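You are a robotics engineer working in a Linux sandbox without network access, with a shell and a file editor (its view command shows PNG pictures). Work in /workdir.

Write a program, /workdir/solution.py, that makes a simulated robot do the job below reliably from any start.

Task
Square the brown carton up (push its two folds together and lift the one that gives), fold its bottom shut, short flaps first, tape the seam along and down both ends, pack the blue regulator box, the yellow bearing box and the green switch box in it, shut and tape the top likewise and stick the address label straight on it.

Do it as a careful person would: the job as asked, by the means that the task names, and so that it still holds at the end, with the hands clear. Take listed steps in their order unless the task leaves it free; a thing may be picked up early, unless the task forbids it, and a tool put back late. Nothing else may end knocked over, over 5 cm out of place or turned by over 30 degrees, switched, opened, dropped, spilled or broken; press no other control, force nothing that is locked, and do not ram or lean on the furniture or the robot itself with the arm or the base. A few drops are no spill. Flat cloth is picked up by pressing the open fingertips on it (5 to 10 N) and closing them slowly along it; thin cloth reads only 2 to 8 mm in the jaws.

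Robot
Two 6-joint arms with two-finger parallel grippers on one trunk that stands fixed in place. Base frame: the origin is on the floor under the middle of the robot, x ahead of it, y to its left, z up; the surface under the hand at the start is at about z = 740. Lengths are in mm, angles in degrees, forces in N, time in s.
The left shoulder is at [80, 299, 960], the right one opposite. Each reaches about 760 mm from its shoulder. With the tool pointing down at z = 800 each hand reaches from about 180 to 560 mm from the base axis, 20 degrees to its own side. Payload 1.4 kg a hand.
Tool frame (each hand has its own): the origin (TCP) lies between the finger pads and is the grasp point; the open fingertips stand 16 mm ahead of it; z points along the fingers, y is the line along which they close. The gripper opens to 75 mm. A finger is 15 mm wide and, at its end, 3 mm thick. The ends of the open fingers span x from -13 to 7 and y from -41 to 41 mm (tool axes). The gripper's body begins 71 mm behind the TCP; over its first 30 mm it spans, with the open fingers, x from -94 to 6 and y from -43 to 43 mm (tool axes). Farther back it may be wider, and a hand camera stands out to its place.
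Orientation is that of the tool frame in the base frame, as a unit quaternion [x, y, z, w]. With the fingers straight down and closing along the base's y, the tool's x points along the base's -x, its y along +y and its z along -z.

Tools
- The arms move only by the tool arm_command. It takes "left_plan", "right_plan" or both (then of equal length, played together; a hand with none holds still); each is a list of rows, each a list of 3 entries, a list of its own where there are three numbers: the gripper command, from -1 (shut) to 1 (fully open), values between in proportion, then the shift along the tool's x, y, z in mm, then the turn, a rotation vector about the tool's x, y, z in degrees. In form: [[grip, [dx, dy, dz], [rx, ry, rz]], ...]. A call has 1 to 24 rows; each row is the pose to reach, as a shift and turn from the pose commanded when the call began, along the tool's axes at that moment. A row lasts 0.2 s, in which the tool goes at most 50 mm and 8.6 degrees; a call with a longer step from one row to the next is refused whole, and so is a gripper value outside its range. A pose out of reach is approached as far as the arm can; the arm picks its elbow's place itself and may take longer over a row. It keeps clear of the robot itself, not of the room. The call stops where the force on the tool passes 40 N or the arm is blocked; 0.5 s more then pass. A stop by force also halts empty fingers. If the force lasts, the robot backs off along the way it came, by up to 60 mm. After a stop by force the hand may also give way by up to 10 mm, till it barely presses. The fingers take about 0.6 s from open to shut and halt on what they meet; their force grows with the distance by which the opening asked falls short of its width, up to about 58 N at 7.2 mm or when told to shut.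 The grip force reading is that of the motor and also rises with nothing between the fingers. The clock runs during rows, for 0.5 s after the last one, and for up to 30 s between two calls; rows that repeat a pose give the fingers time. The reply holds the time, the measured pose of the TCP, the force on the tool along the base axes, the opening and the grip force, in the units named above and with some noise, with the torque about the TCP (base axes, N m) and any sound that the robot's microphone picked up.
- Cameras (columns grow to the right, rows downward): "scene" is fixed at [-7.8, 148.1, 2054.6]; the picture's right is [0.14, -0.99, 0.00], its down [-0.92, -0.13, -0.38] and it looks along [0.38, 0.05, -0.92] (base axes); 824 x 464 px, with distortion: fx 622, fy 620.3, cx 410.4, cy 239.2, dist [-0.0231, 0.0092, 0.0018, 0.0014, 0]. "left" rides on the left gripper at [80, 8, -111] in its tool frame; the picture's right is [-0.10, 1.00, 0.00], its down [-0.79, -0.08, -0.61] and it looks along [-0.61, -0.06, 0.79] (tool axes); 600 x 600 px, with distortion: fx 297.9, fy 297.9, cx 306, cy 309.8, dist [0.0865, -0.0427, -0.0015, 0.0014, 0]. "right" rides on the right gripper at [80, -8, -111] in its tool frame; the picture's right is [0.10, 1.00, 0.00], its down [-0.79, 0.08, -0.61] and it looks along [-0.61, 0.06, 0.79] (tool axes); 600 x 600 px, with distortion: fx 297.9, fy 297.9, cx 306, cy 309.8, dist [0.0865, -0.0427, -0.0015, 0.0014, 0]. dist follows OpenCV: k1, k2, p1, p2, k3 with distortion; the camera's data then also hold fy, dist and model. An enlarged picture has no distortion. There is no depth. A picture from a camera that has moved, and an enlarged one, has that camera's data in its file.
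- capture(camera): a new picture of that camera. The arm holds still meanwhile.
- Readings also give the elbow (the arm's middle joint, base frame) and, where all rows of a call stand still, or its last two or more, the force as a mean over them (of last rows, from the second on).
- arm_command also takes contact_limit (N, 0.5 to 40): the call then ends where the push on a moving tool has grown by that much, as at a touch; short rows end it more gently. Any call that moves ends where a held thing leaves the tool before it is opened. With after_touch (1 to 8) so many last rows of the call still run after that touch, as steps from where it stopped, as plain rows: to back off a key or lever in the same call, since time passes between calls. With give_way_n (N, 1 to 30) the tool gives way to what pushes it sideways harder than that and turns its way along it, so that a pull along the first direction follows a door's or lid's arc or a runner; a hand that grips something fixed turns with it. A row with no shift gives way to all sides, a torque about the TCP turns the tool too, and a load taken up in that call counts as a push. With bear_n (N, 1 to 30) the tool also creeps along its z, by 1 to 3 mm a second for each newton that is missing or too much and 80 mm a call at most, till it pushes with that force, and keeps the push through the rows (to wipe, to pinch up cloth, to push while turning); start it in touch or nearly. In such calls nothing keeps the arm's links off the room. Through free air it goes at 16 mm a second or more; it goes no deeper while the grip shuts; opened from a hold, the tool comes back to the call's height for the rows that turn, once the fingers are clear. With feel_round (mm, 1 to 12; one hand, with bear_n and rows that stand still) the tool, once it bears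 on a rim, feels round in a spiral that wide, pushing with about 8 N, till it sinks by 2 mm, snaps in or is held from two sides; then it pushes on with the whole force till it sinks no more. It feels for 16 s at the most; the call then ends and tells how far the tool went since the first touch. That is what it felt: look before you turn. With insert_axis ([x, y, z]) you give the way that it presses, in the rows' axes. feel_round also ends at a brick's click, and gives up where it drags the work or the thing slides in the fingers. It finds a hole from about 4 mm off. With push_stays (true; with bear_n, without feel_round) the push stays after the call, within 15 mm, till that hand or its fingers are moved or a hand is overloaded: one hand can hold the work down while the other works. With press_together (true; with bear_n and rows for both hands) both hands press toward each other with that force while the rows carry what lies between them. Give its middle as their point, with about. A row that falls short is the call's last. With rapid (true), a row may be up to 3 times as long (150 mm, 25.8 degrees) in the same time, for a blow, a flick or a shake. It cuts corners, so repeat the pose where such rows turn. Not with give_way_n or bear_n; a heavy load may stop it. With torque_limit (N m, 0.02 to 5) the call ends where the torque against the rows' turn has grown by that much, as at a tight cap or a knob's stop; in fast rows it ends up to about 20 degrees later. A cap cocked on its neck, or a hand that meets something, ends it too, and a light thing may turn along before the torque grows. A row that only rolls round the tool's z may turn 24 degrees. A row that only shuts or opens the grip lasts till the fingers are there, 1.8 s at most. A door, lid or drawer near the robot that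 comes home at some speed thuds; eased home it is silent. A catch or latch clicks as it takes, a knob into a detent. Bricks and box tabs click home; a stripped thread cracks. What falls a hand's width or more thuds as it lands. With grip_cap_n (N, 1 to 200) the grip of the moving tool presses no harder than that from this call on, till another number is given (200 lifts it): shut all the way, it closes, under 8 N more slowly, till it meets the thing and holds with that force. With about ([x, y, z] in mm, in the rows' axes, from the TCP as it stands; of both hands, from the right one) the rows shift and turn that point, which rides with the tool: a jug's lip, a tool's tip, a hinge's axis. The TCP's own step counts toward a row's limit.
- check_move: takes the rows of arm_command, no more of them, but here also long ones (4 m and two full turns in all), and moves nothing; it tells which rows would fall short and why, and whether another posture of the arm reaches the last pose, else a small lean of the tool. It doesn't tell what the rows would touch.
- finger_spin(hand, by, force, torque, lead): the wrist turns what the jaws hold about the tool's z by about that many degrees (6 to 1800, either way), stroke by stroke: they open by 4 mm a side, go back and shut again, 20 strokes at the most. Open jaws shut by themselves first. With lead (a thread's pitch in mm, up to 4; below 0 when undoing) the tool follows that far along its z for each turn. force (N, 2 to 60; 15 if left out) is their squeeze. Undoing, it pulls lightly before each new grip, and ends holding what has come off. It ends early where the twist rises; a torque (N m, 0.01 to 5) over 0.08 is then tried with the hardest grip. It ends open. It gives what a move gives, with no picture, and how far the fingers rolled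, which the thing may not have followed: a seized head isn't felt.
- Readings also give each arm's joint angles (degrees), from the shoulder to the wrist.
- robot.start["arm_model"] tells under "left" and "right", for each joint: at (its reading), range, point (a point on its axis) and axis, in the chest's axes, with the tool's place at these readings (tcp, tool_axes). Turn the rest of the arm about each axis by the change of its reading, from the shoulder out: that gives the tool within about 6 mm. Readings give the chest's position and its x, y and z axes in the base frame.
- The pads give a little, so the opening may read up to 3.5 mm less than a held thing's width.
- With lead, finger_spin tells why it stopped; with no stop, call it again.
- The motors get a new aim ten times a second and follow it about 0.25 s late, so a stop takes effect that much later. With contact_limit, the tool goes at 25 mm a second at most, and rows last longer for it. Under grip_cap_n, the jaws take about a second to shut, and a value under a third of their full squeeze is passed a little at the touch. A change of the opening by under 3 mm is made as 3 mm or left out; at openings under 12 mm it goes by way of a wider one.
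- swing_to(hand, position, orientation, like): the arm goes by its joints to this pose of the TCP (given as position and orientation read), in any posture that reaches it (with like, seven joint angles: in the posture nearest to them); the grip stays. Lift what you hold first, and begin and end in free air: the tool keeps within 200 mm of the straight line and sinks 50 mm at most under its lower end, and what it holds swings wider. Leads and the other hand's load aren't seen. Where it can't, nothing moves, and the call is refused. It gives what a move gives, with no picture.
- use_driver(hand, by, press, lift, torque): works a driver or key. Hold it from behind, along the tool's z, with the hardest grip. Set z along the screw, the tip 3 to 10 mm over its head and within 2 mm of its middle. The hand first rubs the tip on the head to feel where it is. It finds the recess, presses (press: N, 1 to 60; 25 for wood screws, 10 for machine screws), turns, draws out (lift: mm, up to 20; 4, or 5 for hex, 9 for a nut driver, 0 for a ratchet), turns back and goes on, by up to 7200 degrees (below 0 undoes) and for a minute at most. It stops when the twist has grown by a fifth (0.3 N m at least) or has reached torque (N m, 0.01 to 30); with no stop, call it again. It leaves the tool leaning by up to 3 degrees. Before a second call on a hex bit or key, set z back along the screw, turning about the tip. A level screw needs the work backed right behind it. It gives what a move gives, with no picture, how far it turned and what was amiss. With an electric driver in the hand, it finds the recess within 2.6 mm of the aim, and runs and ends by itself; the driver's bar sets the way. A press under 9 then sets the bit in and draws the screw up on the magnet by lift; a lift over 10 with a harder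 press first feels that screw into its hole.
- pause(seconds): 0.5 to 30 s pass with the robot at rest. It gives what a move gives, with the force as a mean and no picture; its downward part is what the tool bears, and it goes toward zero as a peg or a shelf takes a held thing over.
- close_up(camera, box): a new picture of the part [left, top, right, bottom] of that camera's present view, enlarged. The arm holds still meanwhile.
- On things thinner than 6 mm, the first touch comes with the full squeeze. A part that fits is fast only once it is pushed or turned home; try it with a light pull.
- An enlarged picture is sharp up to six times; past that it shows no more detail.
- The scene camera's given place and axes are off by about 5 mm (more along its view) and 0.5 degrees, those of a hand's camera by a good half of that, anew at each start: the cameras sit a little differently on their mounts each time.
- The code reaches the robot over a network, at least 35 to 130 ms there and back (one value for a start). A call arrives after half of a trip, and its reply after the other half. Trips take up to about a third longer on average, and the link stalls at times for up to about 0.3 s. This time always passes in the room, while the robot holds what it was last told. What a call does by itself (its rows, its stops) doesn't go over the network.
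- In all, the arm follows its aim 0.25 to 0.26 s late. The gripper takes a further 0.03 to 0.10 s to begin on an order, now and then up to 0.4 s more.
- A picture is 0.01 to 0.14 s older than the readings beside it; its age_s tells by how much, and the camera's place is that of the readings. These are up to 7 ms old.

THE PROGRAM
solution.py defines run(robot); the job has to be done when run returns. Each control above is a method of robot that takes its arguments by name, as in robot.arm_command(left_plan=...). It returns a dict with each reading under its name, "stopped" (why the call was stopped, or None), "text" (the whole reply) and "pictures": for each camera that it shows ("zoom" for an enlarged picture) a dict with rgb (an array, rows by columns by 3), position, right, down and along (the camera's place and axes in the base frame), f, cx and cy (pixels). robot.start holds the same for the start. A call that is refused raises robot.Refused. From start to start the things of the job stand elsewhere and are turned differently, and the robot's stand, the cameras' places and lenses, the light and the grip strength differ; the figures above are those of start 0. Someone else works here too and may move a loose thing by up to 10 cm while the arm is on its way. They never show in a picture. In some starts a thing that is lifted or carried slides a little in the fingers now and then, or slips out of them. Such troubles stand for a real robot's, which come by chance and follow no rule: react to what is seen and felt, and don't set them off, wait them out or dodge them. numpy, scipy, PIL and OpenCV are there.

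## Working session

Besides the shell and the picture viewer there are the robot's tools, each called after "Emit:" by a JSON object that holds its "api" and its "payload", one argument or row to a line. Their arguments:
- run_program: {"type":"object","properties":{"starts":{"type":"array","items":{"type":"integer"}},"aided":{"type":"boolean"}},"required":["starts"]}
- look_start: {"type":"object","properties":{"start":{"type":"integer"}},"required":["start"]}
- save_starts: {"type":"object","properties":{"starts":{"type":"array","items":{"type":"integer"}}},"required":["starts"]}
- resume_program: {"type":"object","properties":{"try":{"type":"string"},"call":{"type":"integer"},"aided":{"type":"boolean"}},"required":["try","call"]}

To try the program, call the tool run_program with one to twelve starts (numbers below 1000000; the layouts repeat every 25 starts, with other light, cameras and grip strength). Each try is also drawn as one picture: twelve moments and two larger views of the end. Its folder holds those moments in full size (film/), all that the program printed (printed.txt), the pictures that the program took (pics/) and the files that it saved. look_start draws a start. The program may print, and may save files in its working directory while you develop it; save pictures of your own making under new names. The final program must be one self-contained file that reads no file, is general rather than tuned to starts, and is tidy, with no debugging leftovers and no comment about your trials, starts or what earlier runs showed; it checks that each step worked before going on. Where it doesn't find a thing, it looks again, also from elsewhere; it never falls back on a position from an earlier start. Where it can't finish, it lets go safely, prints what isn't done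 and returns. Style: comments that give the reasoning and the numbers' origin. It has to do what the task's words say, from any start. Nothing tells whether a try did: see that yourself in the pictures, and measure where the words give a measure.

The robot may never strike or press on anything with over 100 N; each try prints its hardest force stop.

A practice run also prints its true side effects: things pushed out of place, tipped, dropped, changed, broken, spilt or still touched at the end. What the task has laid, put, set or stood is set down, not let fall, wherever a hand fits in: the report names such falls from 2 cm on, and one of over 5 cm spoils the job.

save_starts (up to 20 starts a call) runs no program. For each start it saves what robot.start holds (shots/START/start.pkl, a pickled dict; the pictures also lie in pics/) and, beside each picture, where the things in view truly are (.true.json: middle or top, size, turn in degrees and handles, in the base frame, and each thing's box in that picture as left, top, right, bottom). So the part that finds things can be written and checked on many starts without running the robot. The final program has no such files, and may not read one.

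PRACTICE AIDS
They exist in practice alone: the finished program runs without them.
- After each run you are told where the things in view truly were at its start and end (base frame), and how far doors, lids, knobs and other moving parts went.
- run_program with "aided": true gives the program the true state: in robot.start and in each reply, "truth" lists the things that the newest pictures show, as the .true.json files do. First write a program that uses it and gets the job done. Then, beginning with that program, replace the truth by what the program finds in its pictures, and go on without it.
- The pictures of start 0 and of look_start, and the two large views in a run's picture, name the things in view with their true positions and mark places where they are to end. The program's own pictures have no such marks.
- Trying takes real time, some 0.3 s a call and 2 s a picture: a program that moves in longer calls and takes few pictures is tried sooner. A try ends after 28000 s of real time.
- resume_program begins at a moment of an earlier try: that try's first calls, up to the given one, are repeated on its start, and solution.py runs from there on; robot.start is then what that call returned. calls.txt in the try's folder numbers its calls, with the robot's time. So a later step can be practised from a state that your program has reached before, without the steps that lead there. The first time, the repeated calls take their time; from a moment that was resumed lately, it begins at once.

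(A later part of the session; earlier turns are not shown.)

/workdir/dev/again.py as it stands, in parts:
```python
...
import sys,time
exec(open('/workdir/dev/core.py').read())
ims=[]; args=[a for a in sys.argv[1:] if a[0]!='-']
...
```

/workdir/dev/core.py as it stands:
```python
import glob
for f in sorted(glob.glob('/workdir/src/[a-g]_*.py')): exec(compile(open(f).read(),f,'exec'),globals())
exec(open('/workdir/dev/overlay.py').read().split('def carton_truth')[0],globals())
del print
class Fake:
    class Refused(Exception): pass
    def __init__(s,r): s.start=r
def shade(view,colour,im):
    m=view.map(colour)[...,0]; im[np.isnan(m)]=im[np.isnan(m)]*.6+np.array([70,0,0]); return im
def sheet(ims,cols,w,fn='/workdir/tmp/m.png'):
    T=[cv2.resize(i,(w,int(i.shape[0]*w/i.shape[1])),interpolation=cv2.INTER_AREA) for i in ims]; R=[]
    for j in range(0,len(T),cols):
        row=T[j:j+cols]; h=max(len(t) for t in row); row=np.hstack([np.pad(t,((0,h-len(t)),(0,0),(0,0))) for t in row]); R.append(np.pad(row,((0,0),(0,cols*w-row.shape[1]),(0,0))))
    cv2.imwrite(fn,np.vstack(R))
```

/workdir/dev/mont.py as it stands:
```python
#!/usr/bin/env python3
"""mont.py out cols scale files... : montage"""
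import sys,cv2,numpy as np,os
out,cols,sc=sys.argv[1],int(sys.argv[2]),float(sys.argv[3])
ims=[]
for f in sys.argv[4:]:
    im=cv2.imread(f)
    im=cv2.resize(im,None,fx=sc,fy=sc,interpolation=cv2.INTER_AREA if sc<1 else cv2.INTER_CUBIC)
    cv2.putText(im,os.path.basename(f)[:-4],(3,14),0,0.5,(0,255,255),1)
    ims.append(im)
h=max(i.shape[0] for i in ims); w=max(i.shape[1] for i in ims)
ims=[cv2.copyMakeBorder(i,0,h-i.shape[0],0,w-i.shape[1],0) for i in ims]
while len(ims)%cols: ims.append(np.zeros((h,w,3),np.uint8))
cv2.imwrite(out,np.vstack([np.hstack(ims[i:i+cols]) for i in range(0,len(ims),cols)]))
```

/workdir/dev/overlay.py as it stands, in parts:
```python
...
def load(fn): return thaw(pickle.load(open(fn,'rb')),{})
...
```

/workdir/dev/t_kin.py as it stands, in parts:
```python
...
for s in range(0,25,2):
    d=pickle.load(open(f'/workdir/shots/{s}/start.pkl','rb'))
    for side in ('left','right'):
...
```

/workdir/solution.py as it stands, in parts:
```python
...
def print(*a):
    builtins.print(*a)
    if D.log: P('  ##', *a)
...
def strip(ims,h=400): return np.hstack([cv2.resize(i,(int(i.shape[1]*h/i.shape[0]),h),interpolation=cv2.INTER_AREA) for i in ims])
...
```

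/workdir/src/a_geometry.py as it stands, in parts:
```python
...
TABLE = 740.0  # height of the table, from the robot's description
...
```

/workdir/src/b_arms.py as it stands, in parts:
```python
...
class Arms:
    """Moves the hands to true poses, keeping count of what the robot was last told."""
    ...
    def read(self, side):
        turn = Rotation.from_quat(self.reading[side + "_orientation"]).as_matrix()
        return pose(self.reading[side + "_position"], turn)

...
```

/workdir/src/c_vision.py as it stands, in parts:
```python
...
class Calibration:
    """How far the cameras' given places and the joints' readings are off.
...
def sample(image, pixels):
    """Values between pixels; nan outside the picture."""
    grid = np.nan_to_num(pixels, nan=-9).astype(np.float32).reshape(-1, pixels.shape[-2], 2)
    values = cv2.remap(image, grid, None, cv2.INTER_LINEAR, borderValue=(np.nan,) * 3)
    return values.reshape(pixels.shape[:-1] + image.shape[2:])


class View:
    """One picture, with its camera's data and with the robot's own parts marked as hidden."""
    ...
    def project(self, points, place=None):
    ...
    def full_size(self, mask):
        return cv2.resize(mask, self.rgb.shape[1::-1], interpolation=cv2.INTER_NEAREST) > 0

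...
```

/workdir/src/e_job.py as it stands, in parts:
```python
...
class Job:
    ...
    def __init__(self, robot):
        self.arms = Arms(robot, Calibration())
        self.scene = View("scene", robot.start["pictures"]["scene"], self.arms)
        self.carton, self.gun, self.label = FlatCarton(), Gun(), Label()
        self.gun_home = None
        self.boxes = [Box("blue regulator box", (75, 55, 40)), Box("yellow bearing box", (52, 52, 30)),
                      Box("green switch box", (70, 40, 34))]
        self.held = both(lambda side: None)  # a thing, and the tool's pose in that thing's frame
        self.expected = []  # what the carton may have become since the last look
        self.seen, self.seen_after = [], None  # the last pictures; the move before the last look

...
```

```bash
cd /workdir && for r in 073_start1 073_start13 074_start13 075_start13 076_start13 077_start2 077_start13 077_start17 077_start9; do echo $r $(stat -c '%y' runs/$r/solution.py | cut -c12-19) first: $(ls -tr --time-style=+%T -l runs/$r/*.pkl | head -1 | awk '{print $6}') last: $(stat -c '%y' runs/$r/log.txt | cut -c12-19) film: $(stat -c '%y' runs/$r/film.png | cut -c12-19); done; nproc; grep -c . runs/077_start2/calls.txt; awk '{print $3}' runs/077_start2/calls.txt | sort | uniq -c; head -5 runs/077_start2/calls.txt; python3 - <<'EOF'
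import os,re,glob
d='/workdir/runs/077_start2'
L=[l for l in open(d+'/log.txt') if l.startswith('STEP')]
t0=None
for l in L:
    n=int(l.split()[1]); t=os.path.getmtime(f'{d}/mark{n:04d}.pkl'); t0=t0 or t
    print(int(t-t0),l.strip()[:50],end=' | ')
EOF
```

```text
073_start1 13:22:00 first: 13:22:03 last: 13:50:23 film: 00:00:00
073_start13 13:22:02 first: 13:22:04 last: 13:53:42 film: 00:00:00
074_start13 14:00:46 first: 14:16:36 last: 14:37:41 film: 00:00:00
075_start13 14:40:11 first: 14:40:15 last: 14:42:27 film: 00:00:00
076_start13 14:45:12 first: 14:45:17 last: 14:47:31 film: 00:00:00
077_start2 14:50:51 first: 14:50:56 last: 15:58:38 film: 00:00:00
077_start13 14:50:50 first: 14:50:57 last: 15:22:39 film: 00:00:00
077_start17 14:50:51 first: 14:50:56 last: 15:09:41 film: 00:00:00
077_start9 14:50:52 first: 14:50:57 last: 15:26:30 film: 00:00:00
2
977
    977 s
1 1.2 s pause
2 7.0 s arm_command
3 9.6 s arm_command
4 10.4 s swing_to
5 11.2 s swing_to
0 STEP 1 t=1 [0] find_carton  #0 | 26 STEP 9 t=15 [1] calibrate  #0 | 135 STEP 36 t=63 [2] find_tools  #0 | 164 STEP 47 t=74 [3] move_gun  #0 | 210 STEP 63 t=98 [3] move_gun  #1 | 216 STEP 66 t=100 [4] drag_flat  #0 | 271 STEP 80 t=128 [4] drag_flat  #1 | 289 STEP 86 t=139 [5] calibrate  #0 | 383 STEP 110 t=185 [6] open_up  #0 | 451 STEP 125 t=216 [6] open_up  #1 | 469 STEP 130 t=224 [7] square_up  #0 | 552 STEP 144 t=265 [7] square_up  #1 | 574 STEP 150 t=276 [8] stand_up  #0 | 633 STEP 164 t=305 [8] stand_up  #1 | 650 STEP 170 t=314 [9] fold_short_flaps  #0 | 702 STEP 180 t=343 [9] fold_short_flaps  #1 | 716 STEP 185 t=350 [10] place [440, -30, 10] #0 | 749 STEP 196 t=367 [10] place [440, -30, 10] #1 | 771 STEP 202 t=379 [11] fold_long_flap ['near'] #0 | 821 STEP 214 t=403 [11] fold_long_flap ['near'] #1 | 842 STEP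 220 t=413 [12] fold_long_flap ['far'] #0 | 892 STEP 231 t=438 [12] fold_long_flap ['far'] #1 | 912 STEP 236 t=447 [13] tape  #0 | 949 STEP 247 t=466 [13] place [425, -50, 17] #1 | 972 STEP 253 t=477 [13] move_gun  #0 | 1171 STEP 304 t=569 [13] tape  #1 | 1225 STEP 319 t=593 [13] place [425, -50, 17] #1 | 1248 STEP 325 t=604 [13] place [425, -50, 17] #0 | 1285 STEP 336 t=625 [13] place [425, -50, 17] #1 | 1346 STEP 352 t=658 [13] place [425, -50, 17] #2 | 1400 STEP 368 t=689 [13] place [425, -50, 17] #3 | 1425 STEP 374 t=700 [13] move_gun  #0 | 1663 STEP 423 t=791 [13] tape  #2 | 1716 STEP 438 t=816 [13] place [425, -50, 17] #1 | 1738 STEP 444 t=827 [14] place [440, -10, 0] #0 | 1779 STEP 455 t=846 [14] place [440, -10, 0] #1 | 1797 STEP 460 t=855 [15] tumble  #0 | 1843 STEP 471 t=875 [15] tumble  #1 | 1902 STEP 486 t=902 [15] tumble  #2 | 1920 STEP 491 t=910 [16] pack [-32, 7] #0 | 1953 STEP 501 t=926 [16] place [395, 100, 0] #1 | 2043 STEP 524 t=969 [17] pack [-35, 46] #0 | 2107 STEP 543 t=1001 [17] pack [-35, 46] #1 | 2177 STEP 564 t=1034 [18] pack [35, 5] #0 | 2251 STEP 583 t=1070 [18] pack [35, 5] #1 | 2330 STEP 604 t=1105 [19] fold_short_flaps  #0 | 2412 STEP 619 t=1144 [19] fold_short_flaps  #1 | 2498 STEP 634 t=1186 [19] fold_short_flaps  #2 | 2581 STEP 649 t=1229 [19] fold_short_flaps  #3 | 2602 STEP 654 t=1239 [20] place [440, -30, 10] #0 | 2640 STEP 665 t=1258 [20] place [440, -30, 10] #1 | 2659 STEP 671 t=1270 [21] fold_long_flap ['near'] #0 | 2701 STEP 683 t=1294 [21] fold_long_flap ['near'] #1 | 2718 STEP 689 t=1304 [22] fold_long_flap ['far'] #0 | 2757 STEP 699 t=1327 [22] fold_long_flap ['far'] #1 | 2772 STEP 704 t=1336 [23] tape  #0 | 2804 STEP 715 t=1353 [23] place [425, -50, 17] #1 | 2822 STEP 721 t=1364 [23] move_gun  #0 | 3050 STEP 772 t=1455 [23] tape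  #1 | 3066 STEP 777 t=1462 [23] place [425, -50, 17] #0 | 3111 STEP 788 t=1482 [23] place [425, -50, 17] #1 | 3185 STEP 804 t=1516 [23] place [425, -50, 17] #2 | 3254 STEP 820 t=1548 [23] place [425, -50, 17] #3 | 3278 STEP 826 t=1558 [23] move_gun  #0 | 3555 STEP 875 t=1647 [23] tape  #2 | 3573 STEP 880 t=1654 [23] move_gun  #0 | 3842 STEP 928 t=1743 [23] tape  #3 | 3859 STEP 933 t=1749 [24] place [405, 190, 0] #0 | 3908 STEP 944 t=1770 [24] place [405, 190, 0] #1 | 3931 STEP 950 t=1780 [25] peel_label  #0 | 4000 STEP 966 t=1806 [25] peel_label  #1 | 4035 STEP 971 t=1818 [26] stick_label  #0 | 
```

```bash
cd /workdir
awk '/STEP 230/,/STEP 273/' runs/077_start17/log.txt | cut -c1-215; python3 dev/mont.py tmp/m.png 1 1 runs/077_start17/v023[45].jpg runs/077_start17/v024[45].jpg runs/077_start17/v025[0-1].jpg 2>&1 | tail -1; ls runs/077_start17/v02[3-6]*.jpg
```

```text
STEP 230 t=443 [13] tape  #0
    232 place:1451 l tip[353 113 972] e[-4  2  0] r[ 0  0 -0] F[-0  1  1] o0.0 | r tip[ 393 -199  971] e[-3  0 -1] r[0 0 0] F[-3  0 -1] o0.0
  see 235 Carton#0 slr s=0.81 [413.6 -40.5   7.1  87.8  57.1  53.7  88.6  93.5] (0.5s) TRUE mid[421.5 -39.5 874.5] front[335.0, -48.0, 872.0] tilt88 yaw-82 in[420.0, -36.0, 919.0] 8 bbf=51 fbf=52 lbf=91 rbf=92 bw=92
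    236 place:1454 l tip[361  99 902] e[ 2 -2  5] r[-0 -1 -0] F[-0  1  2] o0.0 | r tip[ 397 -190  902] e[ 2 -0  4] r[ 0 -0  0] F[ 3 -1  2] o0.0
    237 place:1455 l tip[359  77 900] e[-5 12 -9] r[3 1 1] F[-3  5 -1] o0.0 | r tip[ 392 -166  899] e[  4 -11  -2] r[-2 -0 -2] F[ 0 -3  1] o0.0
    238 place:1456 l tip[358  61 900] e[ -5  18 -11] r[4 2 1] F[0 5 2] o0.0 | r tip[ 418 -177  895] e[ -1 -11  -4] r[-2  0 -2] F[-4 -2 -1] o0.0
    239 place:1458 l tip[350  77 897] e[ 1 -3 -0] r[-0 -0 -0] F[ 5 -2  1] o0.0 | r tip[ 433 -201  895] e[-2 -1 -2] r[-0 -0 -0] F[-3  0 -0] o0.0
    240 place:1459 l tip[345  90 967] e[-1  1 -5] r[0 1 0] F[-1  0 -3] o0.0 | r tip[ 438 -209  966] e[ 0  1 -7] r[-0  1 -0] F[ 1 -0 -2] o0.0
STEP 241 t=460 [13] place [425, -50, 17] #1
    243 look:1075 l tip[ 288  252 1029] e[2 1 0] r[ 0 -0  0] F[ 1 -0  1] o0.0 | r tip[ 288 -253 1030] e[ 1 -3  1] r[-0 -0 -0] F[ 2 -0  2] o0.0
  see 246 Carton#1 slr s=0.81 [414.3 -53.2  10.5  91.6  54.4  53.4  84.2  93.6] (1.1s) TRUE mid[425.5 -53.5 874.5] front[341.0, -72.0, 872.0] tilt88 yaw-79 in[425.0, -56.0, 919.0] 11 bbf=51 fbf=52 lbf=90 rbf=92 ftf=
    248 place:1451 l tip[349  97 970] e[-3  3 -2] r[ 0  0 -0] F[-1  2  0] o0.0 | r tip[ 407 -215  972] e[-2 -2 -0] r[0 0 0] F[-2 -1 -0] o0.0
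  see 251 Carton#0 slr s=0.82 [417.2 -53.6  10.3  91.7  56.5  53.4  83.   94.3] (0.8s) TRUE mid[425.5 -53.5 874.5] front[341.0, -72.0, 872.0] tilt88 yaw-79 in[425.0, -56.0, 919.0] 11 bbf=51 fbf=52 lbf=90 rbf=92 ftf=
    252 place:1454 l tip[354  83 901] e[-0 -1  4] r[-0 -0 -0] F[1 0 2] o0.0 | r tip[ 408 -204  901] e[ 1 -1  4] r[ 0 -1  0] F[-0 -2  3] o0.0
    253 place:1455 l tip[357  61 901] e[-6 13 -9] r[3 2 1] F[-3  5  0] o0.0 | r tip[ 401 -180  898] e[  5 -10  -3] r[-2 -0 -1] F[ 3 -4  1] o0.0
    254 place:1456 l tip[359  59 901] e[ -4  16 -10] r[3 1 1] F[-6  6 -2] o0.0 | r tip[ 418 -179  895] e[ -0 -13  -4] r[-3  0 -2] F[-4 -2 -1] o0.0
    255 place:1458 l tip[353  78 895] e[ 4 -2 -2] r[0 0 0] F[ 2 -0 -1] o0.0 | r tip[ 434 -201  896] e[-1 -1 -1] r[-0  0 -0] F[-4  1 -1] o0.0
    256 place:1459 l tip[346  90 967] e[-0  0 -6] r[1 1 0] F[-1  0 -3] o0.0 | r tip[ 436 -212  963] e[ -2  -3 -10] r[-0  1 -0] F[-4  3 -4] o0.0
STEP 257 t=488 [13] place [425, -50, 17] #2
    259 look:1075 l tip[ 289  252 1030] e[2 1 2] r[ 1 -0  0] F[ 2 -1  1] o0.0 | r tip[ 288 -253 1028] e[ 1 -2 -0] r[-0 -0 -0] F[1 0 1] o0.0
  see 262 Carton#0 slr s=0.80 [414.7 -54.6  10.5  91.4  54.3  53.   83.2  93.6] (1.2s) TRUE mid[426.  -55.  874.5] front[341.0, -73.0, 872.0] tilt88 yaw-79 in[425.0, -57.0, 919.0] 11 bbf=51 fbf=52 lbf=90 rbf=92 ftf=
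    264 place:1451 l tip[349  95 970] e[-3  3 -2] r[ 0  1 -0] F[-3  2 -2] o0.0 | r tip[ 407 -214  973] e[-3 -0  0] r[ 0 -0  0] F[-3 -0 -1] o0.0
  see 267 Carton#0 slr s=0.81 [417.6 -55.2  10.3  91.3  56.1  53.3  82.3  94.4] (0.7s) TRUE mid[426.  -55.  874.5] front[341.0, -73.0, 872.0] tilt88 yaw-79 in[425.0, -57.0, 919.0] 11 bbf=51 fbf=52 lbf=90 rbf=92 ftf=
    268 place:1454 l tip[354  81 903] e[-0 -2  5] r[-0 -0 -0] F[1 1 4] o0.0 | r tip[ 411 -208  900] e[ 3 -3  3] r[ 0 -1  0] F[ 0 -1  2] o0.0
    269 place:1455 l tip[358  58 901] e[-5 12 -9] r[3 2 1] F[-3  5 -1] o0.0 | r tip[ 403 -182  895] e[  6 -11  -6] r[-2 -0 -2] F[ 4 -2  0] o0.0
    270 place:1456 l tip[359  58 902] e[-4 15 -9] r[3 1 1] F[-2  4 -0] o0.0 | r tip[ 419 -180  894] e[  0 -13  -5] r[-3  0 -2] F[ 2 -3  0] o0.0
    271 place:1458 l tip[350  77 896] e[ 1 -3 -1] r[-0 -0  0] F[ 6 -2  0] o0.0 | r tip[ 432 -200  897] e[-3  0 -1] r[-0  0 -0] F[-7  2 -2] o0.0
    272 place:1459 l tip[344  89 967] e[-2 -0 -5] r[1 0 0] F[ 0 -1 -3] o0.0 | r tip[ 435 -211  965] e[-3 -1 -7] r[-0  1 -0] F[-1  0 -2] o0.0
STEP 273 t=515 [13] place [425, -50, 17] #3

runs/077_start17/v0235.jpg
runs/077_start17/v0246.jpg
runs/077_start17/v0251.jpg
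runs/077_start17/v0262.jpg
runs/077_start17/v0267.jpg
```

View /workdir/tmp/m.png

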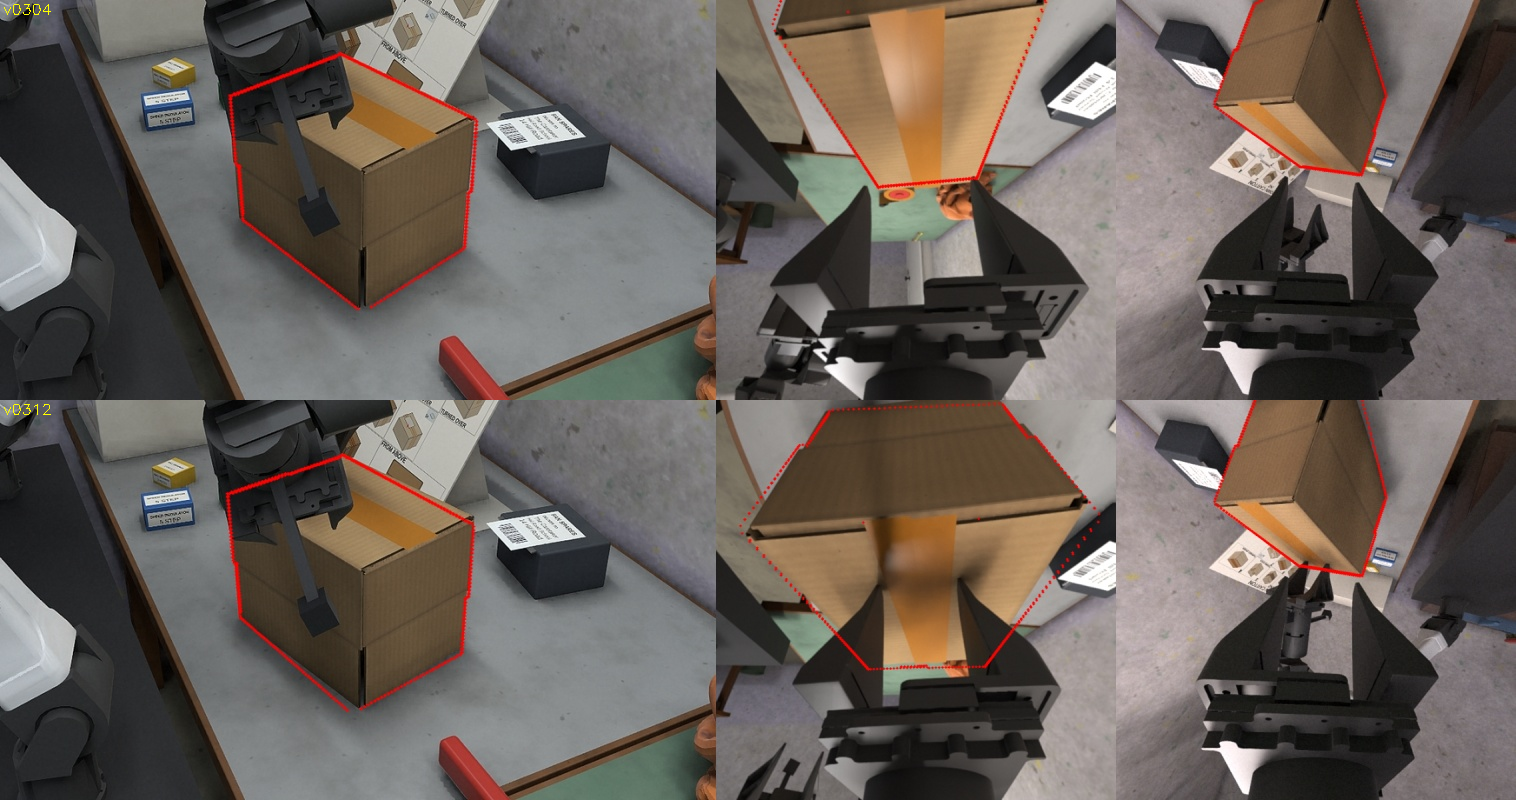

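```bash
cd /workdir && python3 dev/mont.py tmp/m.png 1 0.9 runs/077_start17/v0246.jpg runs/077_start17/v0251.jpg; grep -E 'see|STEP' runs/077_start17/log.txt | awk '/STEP 164/,/STEP 230/' | sed 's/.*TRUE//' | cut -c1-170; for s in 2 9 13; do echo == $s; grep -E 'STEP|see' runs/077_start$s/log.txt | awk '/STEP/{p=($0~/place/); s=$0} /see/&&p{print s, $6,$7,$8,$9; p=0}' | cut -c1-90; done
```

```text
STEP 164 t=307 [9] fold_short_flaps  #0
 mid[471.5  45.5 876. ] front[385.0, 50.0, 876.0] tilt90 yaw-86 in[471.0, 56.0, 921.0] 4 bbf=-2 bw=97 lw=83 rw=83
STEP 174 t=338 [9] fold_short_flaps  #1
 mid[465.   42.5 876. ] front[378.0, 43.0, 876.0] tilt90 yaw-88 in[465.0, 46.0, 921.0] 2 bbf=-2 lbf=95 rbf=96 bw=92 lw=88 rw=88
STEP 179 t=345 [10] place [440, -30, 10] #0
 mid[465.   42.5 876. ] front[378.0, 43.0, 876.0] tilt90 yaw-88 in[465.0, 46.0, 921.0] 2 bbf=-2 lbf=95 rbf=96 bw=92 lw=88 rw=88
STEP 190 t=361 [10] place [440, -30, 10] #1
 mid[455. -30. 876.] front[369.0, -43.0, 876.0] tilt90 yaw-80 in[454.0, -27.0, 921.0] 10 bbf=-2 lbf=91 rbf=92 bw=92 lw=88 rw=88
STEP 196 t=373 [11] fold_long_flap ['near'] #0
 mid[455. -30. 876.] front[369.0, -43.0, 876.0] tilt90 yaw-80 in[454.0, -27.0, 921.0] 10 bbf=-2 lbf=91 rbf=92 bw=92 lw=88 rw=88
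STEP 208 t=398 [11] fold_long_flap ['near'] #1
 mid[441.  -39.5 876. ] front[355.0, -51.0, 876.0] tilt90 yaw-80 in[440.0, -36.0, 921.0] 10 bbf=-2 fbf=52 lbf=91 rbf=92 ftf=2 bw=92 lw=88 rw=88
STEP 214 t=408 [12] fold_long_flap ['far'] #0
 mid[441.  -39.5 876. ] front[355.0, -51.0, 876.0] tilt90 yaw-80 in[440.0, -36.0, 921.0] 10 bbf=-2 fbf=52 lbf=91 rbf=92 btf=2 bw=92 lw=88 rw=88
STEP 225 t=434 [12] fold_long_flap ['far'] #1
 mid[421.5 -39.5 874.5] front[335.0, -48.0, 872.0] tilt88 yaw-82 in[420.0, -36.0, 919.0] 8 bbf=51 fbf=52 lbf=91 rbf=92 bw=92 lw=88 rw=88
STEP 230 t=443 [13] tape  #0
== 2
STEP 185 t=350 [10] place [440, -30, 10] #0 [437. 33.1 13.1 87.9
STEP 196 t=367 [10] place [440, -30, 10] #1 [440.6 -28.1 10.8 89.9
STEP 247 t=466 [13] place [425, -50, 17] #1 [424.1 -50.3 15.8 91.1
STEP 319 t=593 [13] place [425, -50, 17] #1 [426.5 -51.8 17. 91.
STEP 325 t=604 [13] place [425, -50, 17] #0 [428. -51.5 196.4 90.2
STEP 336 t=625 [13] place [425, -50, 17] #1 [423.4 -47.8 125.2 90.3
STEP 352 t=658 [13] place [425, -50, 17] #2 [420.7 -47.3 35.3 89.8
STEP 368 t=689 [13] place [425, -50, 17] #3 [423.7 -50. 17.7 90.5
STEP 438 t=816 [13] place [425, -50, 17] #1 [425.2 -53.2 17.3 91.
STEP 444 t=827 [14] place [440, -10, 0] #0 [427.3 -53.1 17.1 89.9
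STEP 455 t=846 [14] place [440, -10, 0] #1 [437.9 -8.3 0.4 90.2
STEP 501 t=926 [16] place [395, 100, 0] #1 [395.3 101.5 0.7 89.8
STEP 654 t=1239 [20] place [440, -30, 10] #0 [385.2 96.3 0.2 90.
STEP 665 t=1258 [20] place [440, -30, 10] #1 [446.9 -29. 9.3 90.
STEP 715 t=1353 [23] place [425, -50, 17] #1 [427.7 -52.7 14.3 90.4
STEP 777 t=1462 [23] place [425, -50, 17] #0 [428.3 -51.1 194.4 89.9
STEP 788 t=1482 [23] place [425, -50, 17] #1 [423.5 -43.6 126.5 90.7
STEP 804 t=1516 [23] place [425, -50, 17] #2 [423.8 -45. 38.4 89.9
STEP 820 t=1548 [23] place [425, -50, 17] #3 [421.4 -50.8 18. 90.1
STEP 933 t=1749 [24] place [405, 190, 0] #0 [422.3 -50.4 17.9 89.6
STEP 944 t=1770 [24] place [405, 190, 0] #1 [401.6 185.7 -1. 90.9
== 9
STEP 195 t=370 [10] place [440, -30, 10] #0 [436.4 20.1 18.5 90.5
STEP 206 t=387 [10] place [440, -30, 10] #1 [439.3 -25.7 11.6 88.9
STEP 257 t=485 [13] place [425, -50, 17] #1 [423.6 -48.6 15.8 89.8
STEP 311 t=579 [13] place [425, -50, 17] #0 [428.2 -64. 196.3 89.6
STEP 322 t=599 [13] place [425, -50, 17] #1 [422.3 -49.8 126.2 89.4
STEP 338 t=632 [13] place [425, -50, 17] #2 [420.5 -49.5 35.5 89.8
STEP 354 t=663 [13] place [425, -50, 17] #3 [421.9 -49.3 16.8 89.8
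STEP 407 t=757 [14] place [440, -10, 0] #0 [424.8 -60.9 17.5 89.6
STEP 418 t=776 [14] place [440, -10, 0] #1 [436.7 -9.1 0.7 90.1
STEP 464 t=856 [16] place [395, 100, 0] #1 [398.8 98.6 -0.6 90.4
== 13
STEP 185 t=357 [10] place [440, -30, 10] #0 [420.3 30.2 11.9 88.
STEP 196 t=375 [10] place [440, -30, 10] #1 [440.7 -27.9 10.4 89.9
STEP 247 t=478 [13] place [425, -50, 17] #1 [423.2 -49.8 15.2 91.1
STEP 302 t=577 [13] place [425, -50, 17] #0 [425. -60.2 195.9 90.8
STEP 313 t=598 [13] place [425, -50, 17] #1 [424.1 -47.6 126.9 90.6
STEP 329 t=632 [13] place [425, -50, 17] #2 [422.4 -49.1 35.7 90.9
STEP 345 t=664 [13] place [425, -50, 17] #3 [421.7 -50.1 16.9 90.8
STEP 398 t=761 [14] place [440, -10, 0] #0 [423.1 -58.5 18.1 90.8
STEP 409 t=780 [14] place [440, -10, 0] #1 [437.4 -10. 1. 91.
STEP 456 t=864 [16] place [395, 100, 0] #1 [398.5 98.3 -0.2 89.5
```

View /workdir/tmp/m.png

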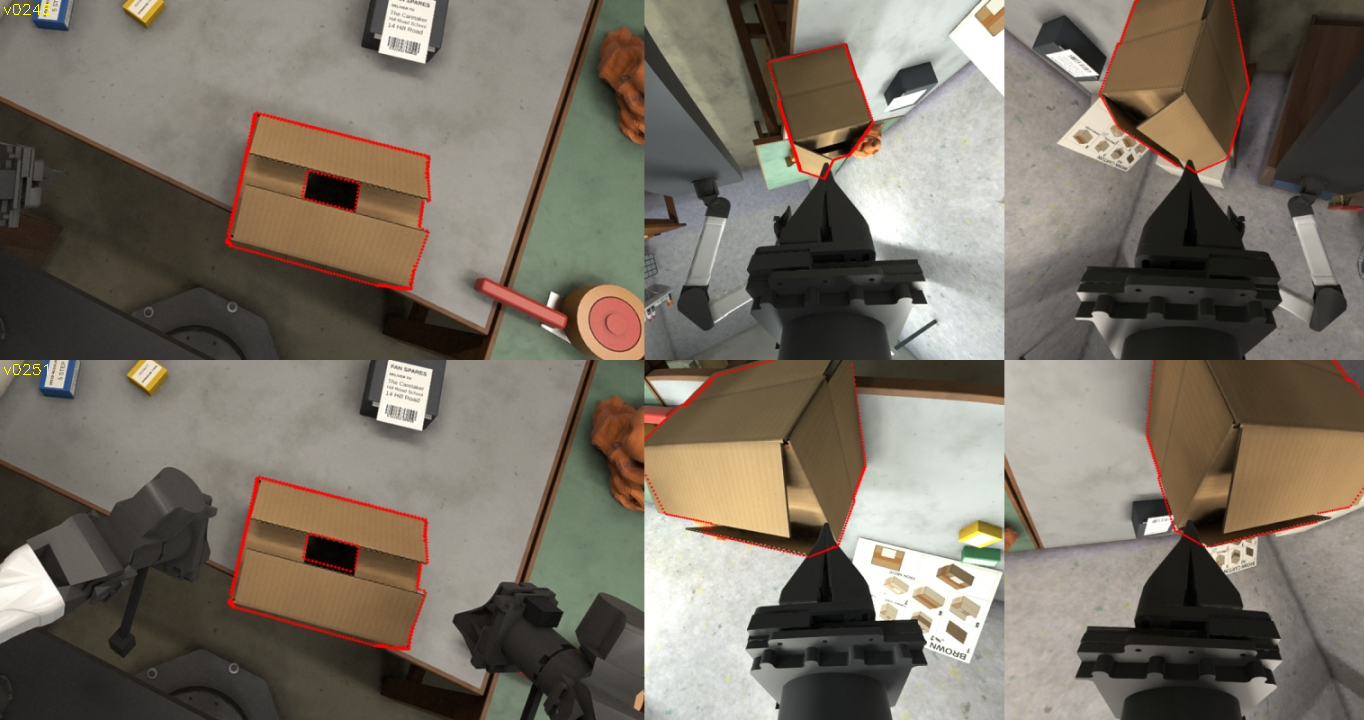

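```bash
cd /workdir && cat > tmp/t.py <<'EOF'
exec(open('dev/core.py').read())
import json
ims=[]
for s in range(25):
    st=pickle.load(open(f'shots/{s}/start.pkl','rb')); arms=Arms(Fake(st),Calibration())
    x,y=np.mgrid[900:150:-3,750:-650:-3]; G=np.dstack([x,y,np.full(x.shape,740.)])
    out=np.zeros(x.shape+(3,),np.float32)
    for cam in ('left','right','scene'):
        v=View(cam,st['pictures'][cam],arms); im=v.rgb.astype(np.float32); im[v.full_size(v.hidden|v.behind_fingers)]=np.nan
        t=sample(im,v.project(G)); ok=np.isfinite(t).all(-1); out[ok]=t[ok]
    out=np.ascontiguousarray(out[...,::-1].astype(np.uint8))
    for xx,c in((300,(0,255,0)),(350,(0,0,255))): cv2.line(out,(0,(900-xx)//3),(999,(900-xx)//3),c,1)
    cv2.line(out,(250,0),(250,999),(255,255,0),1)
    cv2.putText(out,str(s),(5,20),0,.7,(0,255,255),2); ims.append(out)
sheet(ims,5,390)
EOF
python3 tmp/t.py
```

```text
(no output)
```

View /workdir/tmp/m.png

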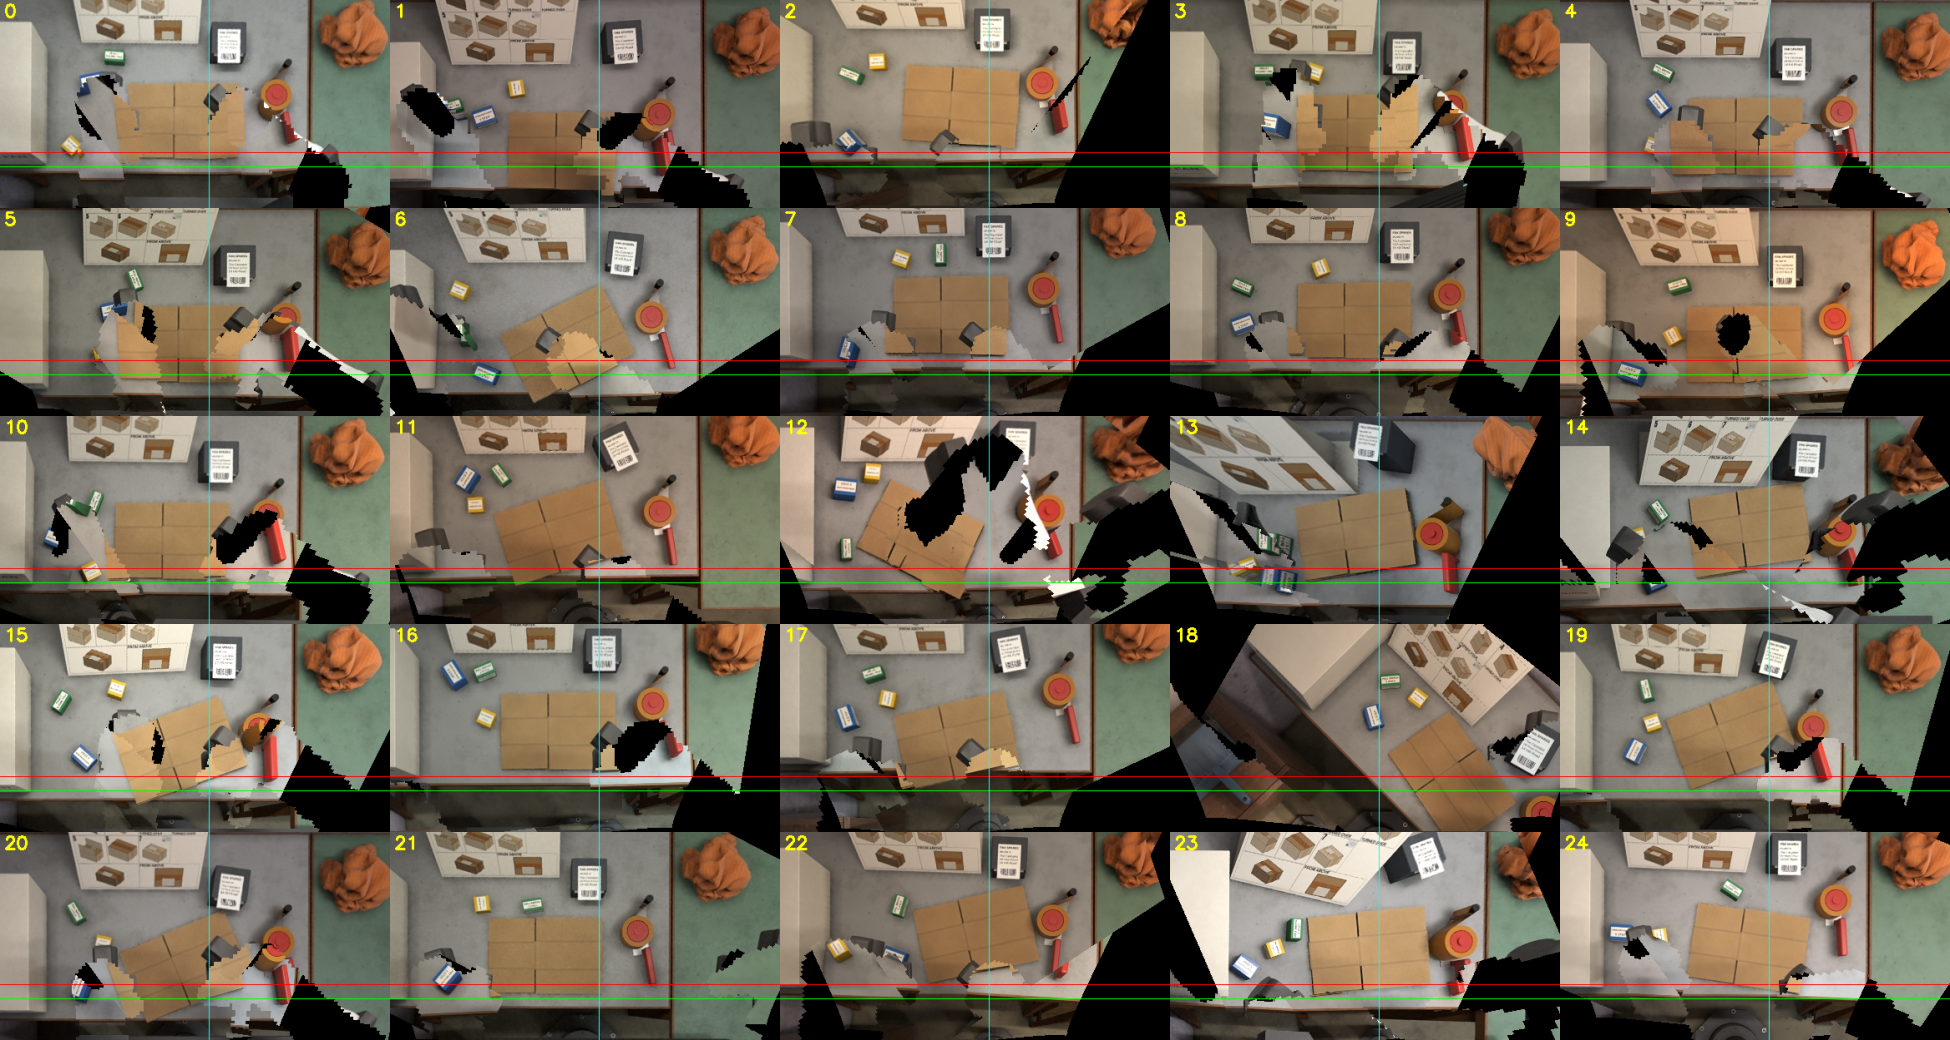

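```bash
cd /workdir
cat dev/t_dry.py; echo; awk '/STEP 479/,0' runs/077_start13/log.txt | cut -c1-170; echo; awk '/STEP 511/,0' runs/077_start9/log.txt | cut -c1-170; ls runs/077_start13/v04[89]*.jpg runs/077_start9/v05[1-4]*.jpg
```

```text
"""dry run with a perfect robot and oracle looks: margins and clearances"""
exec(open('/workdir/dev/core.py').read())
import sys,json
start=int(sys.argv[1]); st=pickle.load(open(f'/workdir/shots/{start}/start.pkl','rb')); T={}
for f in glob.glob(f'/workdir/shots/{start}/pics/*.true.json'):
    for t in json.load(open(f))['things']: T[t['name']]=t
job=Job(Fake(st)); arms=job.arms; worst={}; rows_total=[0]
def where():
    f=sys._getframe(2)
    while f.f_code.co_name in('move','travel','settle','fingers','rest','lift','play','<dictcomp>','<listcomp>'): f=f.f_back
    return f'{D.index}:{f.f_code.co_name}:{f.f_lineno}'
def play(self,rows,**k):
    self.reading=dict(self.reading); n=max(map(len,rows.values())); rows_total[0]+=n+3
    for i in range(0,n,2):
        q={s:joints_for(s,rows[s][i]) if s in rows else self.true_joints(s) for s in SIDES}
        c=clearance(self.balls('left',q['left'])+(0,0,1000,0),[],self.balls('right',q['right'])+(0,0,1000,0))
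        if c<15: key=('arms',where()); worst[key]=min(worst.get(key,99),round(c))
        if sys._getframe(2).f_code.co_name=='travel':
          for s in rows:
            c=clearance(self.balls(s,q[s]),self.blocks.values(),np.array([[0,0,0,0.]]))
            if c<5: key=('room',s,where()); worst[key]=min(worst.get(key,99),round(c))
    for s,p in rows.items():
        self.aim[s]=p[-1]; self.reading[s+'_position']=p[-1][:3,3]; self.reading[s+'_orientation']=Rotation.from_matrix(p[-1][:3,:3]).as_quat(); self.reading[s+'_joint angles']=np.insert(joints_for(s,p[-1]),2,0)
        self.reading[s+'_opening']=self.jaws[s] or D.width
    self.moves+=1
Arms.play=play; Arms.call=lambda *a,**k:None; D.width=2.8
_c=Arms.command
def command(self,side,U):
    m=margin(side,U)
    if m<2: key=('margin',side,where()); 
    if m<2 and m<worst.get(key,(99,))[0]: worst[key]=(round(m,1),joints_for(side,U).round())
    return _c(self,side,U)
Arms.command=command
i=T['brown carton inside']; y=i['yaw']+90
job.carton.values=np.r_[np.array(i['top'][:2])+45*np.array([cosd(y),sind(y)]),y]
g=T.get('red tape gun',dict(centre=(500,-220),yaw=10)); job.gun.values=np.r_[g['centre'][:2],g['yaw']]; l=T['address label']; job.label.values=np.r_[l['centre'][:2],l['yaw']+90]
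for b in job.boxes: b.true=np.r_[T[b.name]['centre'][:2],T[b.name]['yaw']]
def sight(self,*things,**k):
    t=things[0]
    if isinstance(t,Box) and t.true is not None: t.values=t.true; t.true=None; t.last=None
    elif isinstance(t,Box) and (t.values==(500,350,0)).all(): t.values=t.last
    D.width=getattr(t,'width',2.8) or 2.8; t.last=t.values
    self.arms.blocks[t.name]=t.block(); return t
Job.sight=sight; Job.picture=Job.views=lambda *a:[]
_lg=Job.let_go
def let_go(self,side,o): t=self.held[side][0]; _lg(self,side,o); t.last=t.values
Job.let_go=let_go
fit=lambda m,v,*a,**k:(1,v); is_packed=lambda *a:True; colour_on=lambda *a:0
strokes=[0]
def tape_seen(job):
    if not job.carton.taped: strokes[0]=0
    return [strokes[0]>0,strokes[0]>0,strokes[0]>1]
_rg=run_gun
def run_gun(*a): strokes[0]+=1; _rg(*a)
_any=any
def any(g):
    if sys._getframe(1).f_code.co_name=='open_up': [next(g) for _ in range(4)]; return True
    return _any(g)
steps=[s for part in plan(job).values() for s in part]
for D.index,s in enumerate(steps):
    if len(sys.argv)>2 and D.index>=int(sys.argv[2]): break
    job.do(*s)
for k,v in worst.items(): print(*k,v)
print('robot time',rows_total[0]*.2)

STEP 479 t=904 [17] pack [-35, 46] #0
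    480 look:1075 l tip[ 287  252 1028] e[ 0  1 -0] r[0 1 0] F[1 0 3] o61.8
  see 483 Carton#0 slr s=0.86 [398.4  98.3  -0.2  89.5   1.7   1.5   1.9  -2.5] (0.8s) TRUE mid[406.5 103.5 792. ] front[320.0, 104.0, 792.0] tilt90 yaw90 in[406.0, 105.0
  see 484 Box#0 s s=0.50 [353.2 465.8  -0.2] (0.4s) TRUE [342.0, 458.0, 755.0] yaw-66 tilt0
    485 grip:1195 l tip[355 465 795] e[-2 -1  1] r[-0 -0 -0] F[-5 -4  1] o74.8
  see 487 Box#0 sl s=0.62 [364.2 410.1  22.1] (0.5s) TRUE [367.0, 414.0, 755.0] yaw-68 tilt0
  ## pack: the yellow bearing box has been moved
STOPPED

STEP 511 t=932 [18] pack [35, 5] #0
    512 look:1075 l tip[ 289  252 1030] e[2 1 1] r[ 0 -0  0] F[-0 -3  0] o58.9
  see 515 Carton#0 slr s=0.91 [398.6  97.5  -1.1  90.4  -0.1   0.6   0.3  -5.3] (0.8s) TRUE mid[389.5  98.  792. ] front[303.0, 99.0, 792.0] tilt90 yaw89 in[389.0, 98.0, 
  see 516 Box#0 s s=0.88 [618.2 317.5 -73.3] (0.3s) TRUE [608.0, 316.0, 757.0] yaw107 tilt0
    518 grip:1195 l tip[614 320 793] e[-4  0 -2] r[-1  1 -0] F[-4 -1  0] o74.7
  see 520 Box#0 sl s=0.43 [604.1 313.1 -69.5] (0.8s) TRUE [608.0, 316.0, 757.0] yaw107 tilt0
    521 grip:1199 l tip[650 323 798] e[43  8 49] r[  1 -11   0] F[-2  0  7] o75.0
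    522 grip:1199 l tip[620 320 770] e[55 13 73] r[  0 -12   1] F[-4  4 18] o74.4
    523 grip:1200 l tip[580 310 744] e[17  4 49] r[-2 -4  1] F[-7  3 16] o34.1
    524 pack:1751 l tip[606 315 800] e[1 0 4] r[-0 -0  0] F[-9 -0 -0] o34.1
    526 put_box_down:1736 l tip[372 339 793] e[ 0  0 -3] r[-0  0  1] F[ 4  1 -1] o33.5
    527 put_box_down:1737 l tip[375 339 751] e[3 0 5] r[ 0 -1  0] F[-0  1  5] o33.5
    528 let_go:1101 l tip[374 339 749] e[2 0 3] r[ 0 -0  0] F[-0  0  1] o75.0
    529 put_box_down:1739 l tip[370 338 801] e[-2 -0 -4] r[-0  1  0] F[-0 -0 -2] o75.0
STEP 530 t=971 [18] pack [35, 5] #1
    531 look:1075 l tip[ 290  251 1030] e[3 1 1] r[ 1 -0  0] F[2 1 3] o75.0
  see 534 Carton#0 slr s=0.90 [398.5  97.5  -1.1  90.3  -0.    0.6   0.4  -5.7] (0.8s) TRUE mid[389.5  98.  792. ] front[303.0, 99.0, 792.0] tilt90 yaw89 bbf=90 fbf=90 rb
  see 535 Box#0 s s=0.59 [ 362.3  348.6 -149.6] (0.4s) TRUE [351.0, 340.0, 760.0] yaw2 tilt90
    537 grip:1195 l tip[363 350 796] e[-2 -0  2] r[-0 -0 -0] F[-2  0  2] o75.0
  see 539 Box#0 sl s=0.66 [ 363.8  343.2 -178.1] (0.4s) TRUE [351.0, 340.0, 760.0] yaw2 tilt90
  ## pack: the green switch box has been moved
STOPPED
runs/077_start13/v0483.jpg
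runs/077_start13/v0484.jpg
runs/077_start13/v0487.jpg
runs/077_start9/v0515.jpg
runs/077_start9/v0516.jpg
runs/077_start9/v0520.jpg
runs/077_start9/v0534.jpg
runs/077_start9/v0535.jpg
runs/077_start9/v0539.jpg
```

```bash
cd /workdir && python3 dev/mont.py tmp/m.png 2 0.9 runs/077_start13/v0484.jpg runs/077_start13/v0487.jpg runs/077_start9/v0516.jpg runs/077_start9/v0520.jpg runs/077_start9/v0535.jpg runs/077_start9/v0539.jpg; python3 - <<'EOF'
exec(open('/workdir/dev/core.py').read())
for f in ('077_start13/v0484','077_start13/v0487'):
    d=load(f'/workdir/runs/{f}.pkl'); print({k:v['centre'] for k,v in d['truth'].items() if 'box' in k})
EOF
grep -n "Box" runs/077_start2/log.txt runs/077_start13/log.txt runs/077_start9/log.txt | cut -c9-150
```

```text
{'yellow bearing box': [342.0, 458.0, 755.0], 'green switch box': [424.0, 340.0, 757.0], 'blue regulator box': [374.0, 103.0, 766.0]}
{'boxed table fan': [455.0, 725.0, 820.0], 'yellow bearing box': [367.0, 414.0, 755.0], 'green switch box': [424.0, 340.0, 757.0], 'blue regulator box': [374.0, 103.0, 766.0]}
_start2/log.txt:385:  see 507 Box#0 s s=0.61 [365.  486.7  42.6] (0.3s) TRUE [379.0, 483.0, 760.0] yaw42 tilt0
_start2/log.txt:387:  see 510 Box#0 sl s=0.86 [364.3 487.1  42.8] (0.4s) TRUE [379.0, 483.0, 760.0] yaw42 tilt0
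_start2/log.txt:402:  see 529 Box#0 s s=0.83 [650.2 400.1   3. ] (0.3s) TRUE [663.0, 393.0, 755.0] yaw93 tilt0
_start2/log.txt:404:  see 533 Box#0 sl s=0.76 [657.4 399.8   3.3] (0.4s) TRUE [663.0, 393.0, 755.0] yaw93 tilt0
_start2/log.txt:416:  see 548 Box#0 s s=0.87 [365.4 340.6   0. ] (0.2s) TRUE [378.0, 338.0, 755.0] yaw90 tilt0
_start2/log.txt:418:  see 551 Box#0 sl s=0.93 [364.9 340.1   0.9] (0.4s) TRUE [378.0, 338.0, 755.0] yaw90 tilt0
_start2/log.txt:433:  see 569 Box#0 s s=0.91 [601.7 491.5  68.8] (0.3s) TRUE [616.0, 486.0, 757.0] yaw-111 tilt0
_start2/log.txt:435:  see 573 Box#0 sl s=0.88 [606.2 498.9  69.4] (0.4s) TRUE [616.0, 486.0, 757.0] yaw-111 tilt0
_start2/log.txt:448:  see 588 Box#0 s s=0.88 [369.  342.4  -0. ] (0.2s) TRUE [381.0, 340.0, 757.0] yaw-180 tilt0
_start2/log.txt:450:  see 591 Box#0 sl s=0.90 [368.7 341.9   0.9] (0.4s) TRUE [381.0, 340.0, 757.0] yaw-180 tilt0
_start13/log.txt:357:  see 462 Box#0 s s=0.95 [291.8 334.2  -8.7] (0.3s) TRUE [299.0, 330.0, 760.0] yaw-7 tilt0
_start13/log.txt:359:  see 465 Box#0 sl s=0.84 [292.3 327.   -8.2] (0.4s) TRUE [299.0, 330.0, 760.0] yaw-7 tilt0
_start13/log.txt:374:  see 484 Box#0 s s=0.50 [353.2 465.8  -0.2] (0.4s) TRUE [342.0, 458.0, 755.0] yaw-66 tilt0
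_start13/log.txt:376:  see 487 Box#0 sl s=0.62 [364.2 410.1  22.1] (0.5s) TRUE [367.0, 414.0, 755.0] yaw-68 tilt0
_start9/log.txt:364:  see 470 Box#0 s s=0.00 [480. 380.   0.] (0.4s) TRUE [307.0, 490.0, 760.0] yaw72 tilt0
_start9/log.txt:366:  see 473 Box#0 sl s=0.69 [317.2 490.7  72.1] (0.6s) TRUE [307.0, 490.0, 760.0] yaw72 tilt0
_start9/log.txt:368:  see 476 Box#0 sl s=0.96 [315.7 492.8  72.9] (0.4s) TRUE [307.0, 490.0, 760.0] yaw72 tilt0
_start9/log.txt:385:  see 495 Box#0 s s=0.82 [439.5 338.8 -59.2] (0.3s) TRUE [430.0, 337.0, 755.0] yaw28 tilt0
_start9/log.txt:387:  see 498 Box#0 sl s=0.91 [440.9 335.5 -62.4] (0.4s) TRUE [430.0, 337.0, 755.0] yaw28 tilt0
_start9/log.txt:402:  see 516 Box#0 s s=0.88 [618.2 317.5 -73.3] (0.3s) TRUE [608.0, 316.0, 757.0] yaw107 tilt0
_start9/log.txt:404:  see 520 Box#0 sl s=0.43 [604.1 313.1 -69.5] (0.8s) TRUE [608.0, 316.0, 757.0] yaw107 tilt0
_start9/log.txt:416:  see 535 Box#0 s s=0.59 [ 362.3  348.6 -149.6] (0.4s) TRUE [351.0, 340.0, 760.0] yaw2 tilt90
_start9/log.txt:418:  see 539 Box#0 sl s=0.66 [ 363.8  343.2 -178.1] (0.4s) TRUE [351.0, 340.0, 760.0] yaw2 tilt90
```

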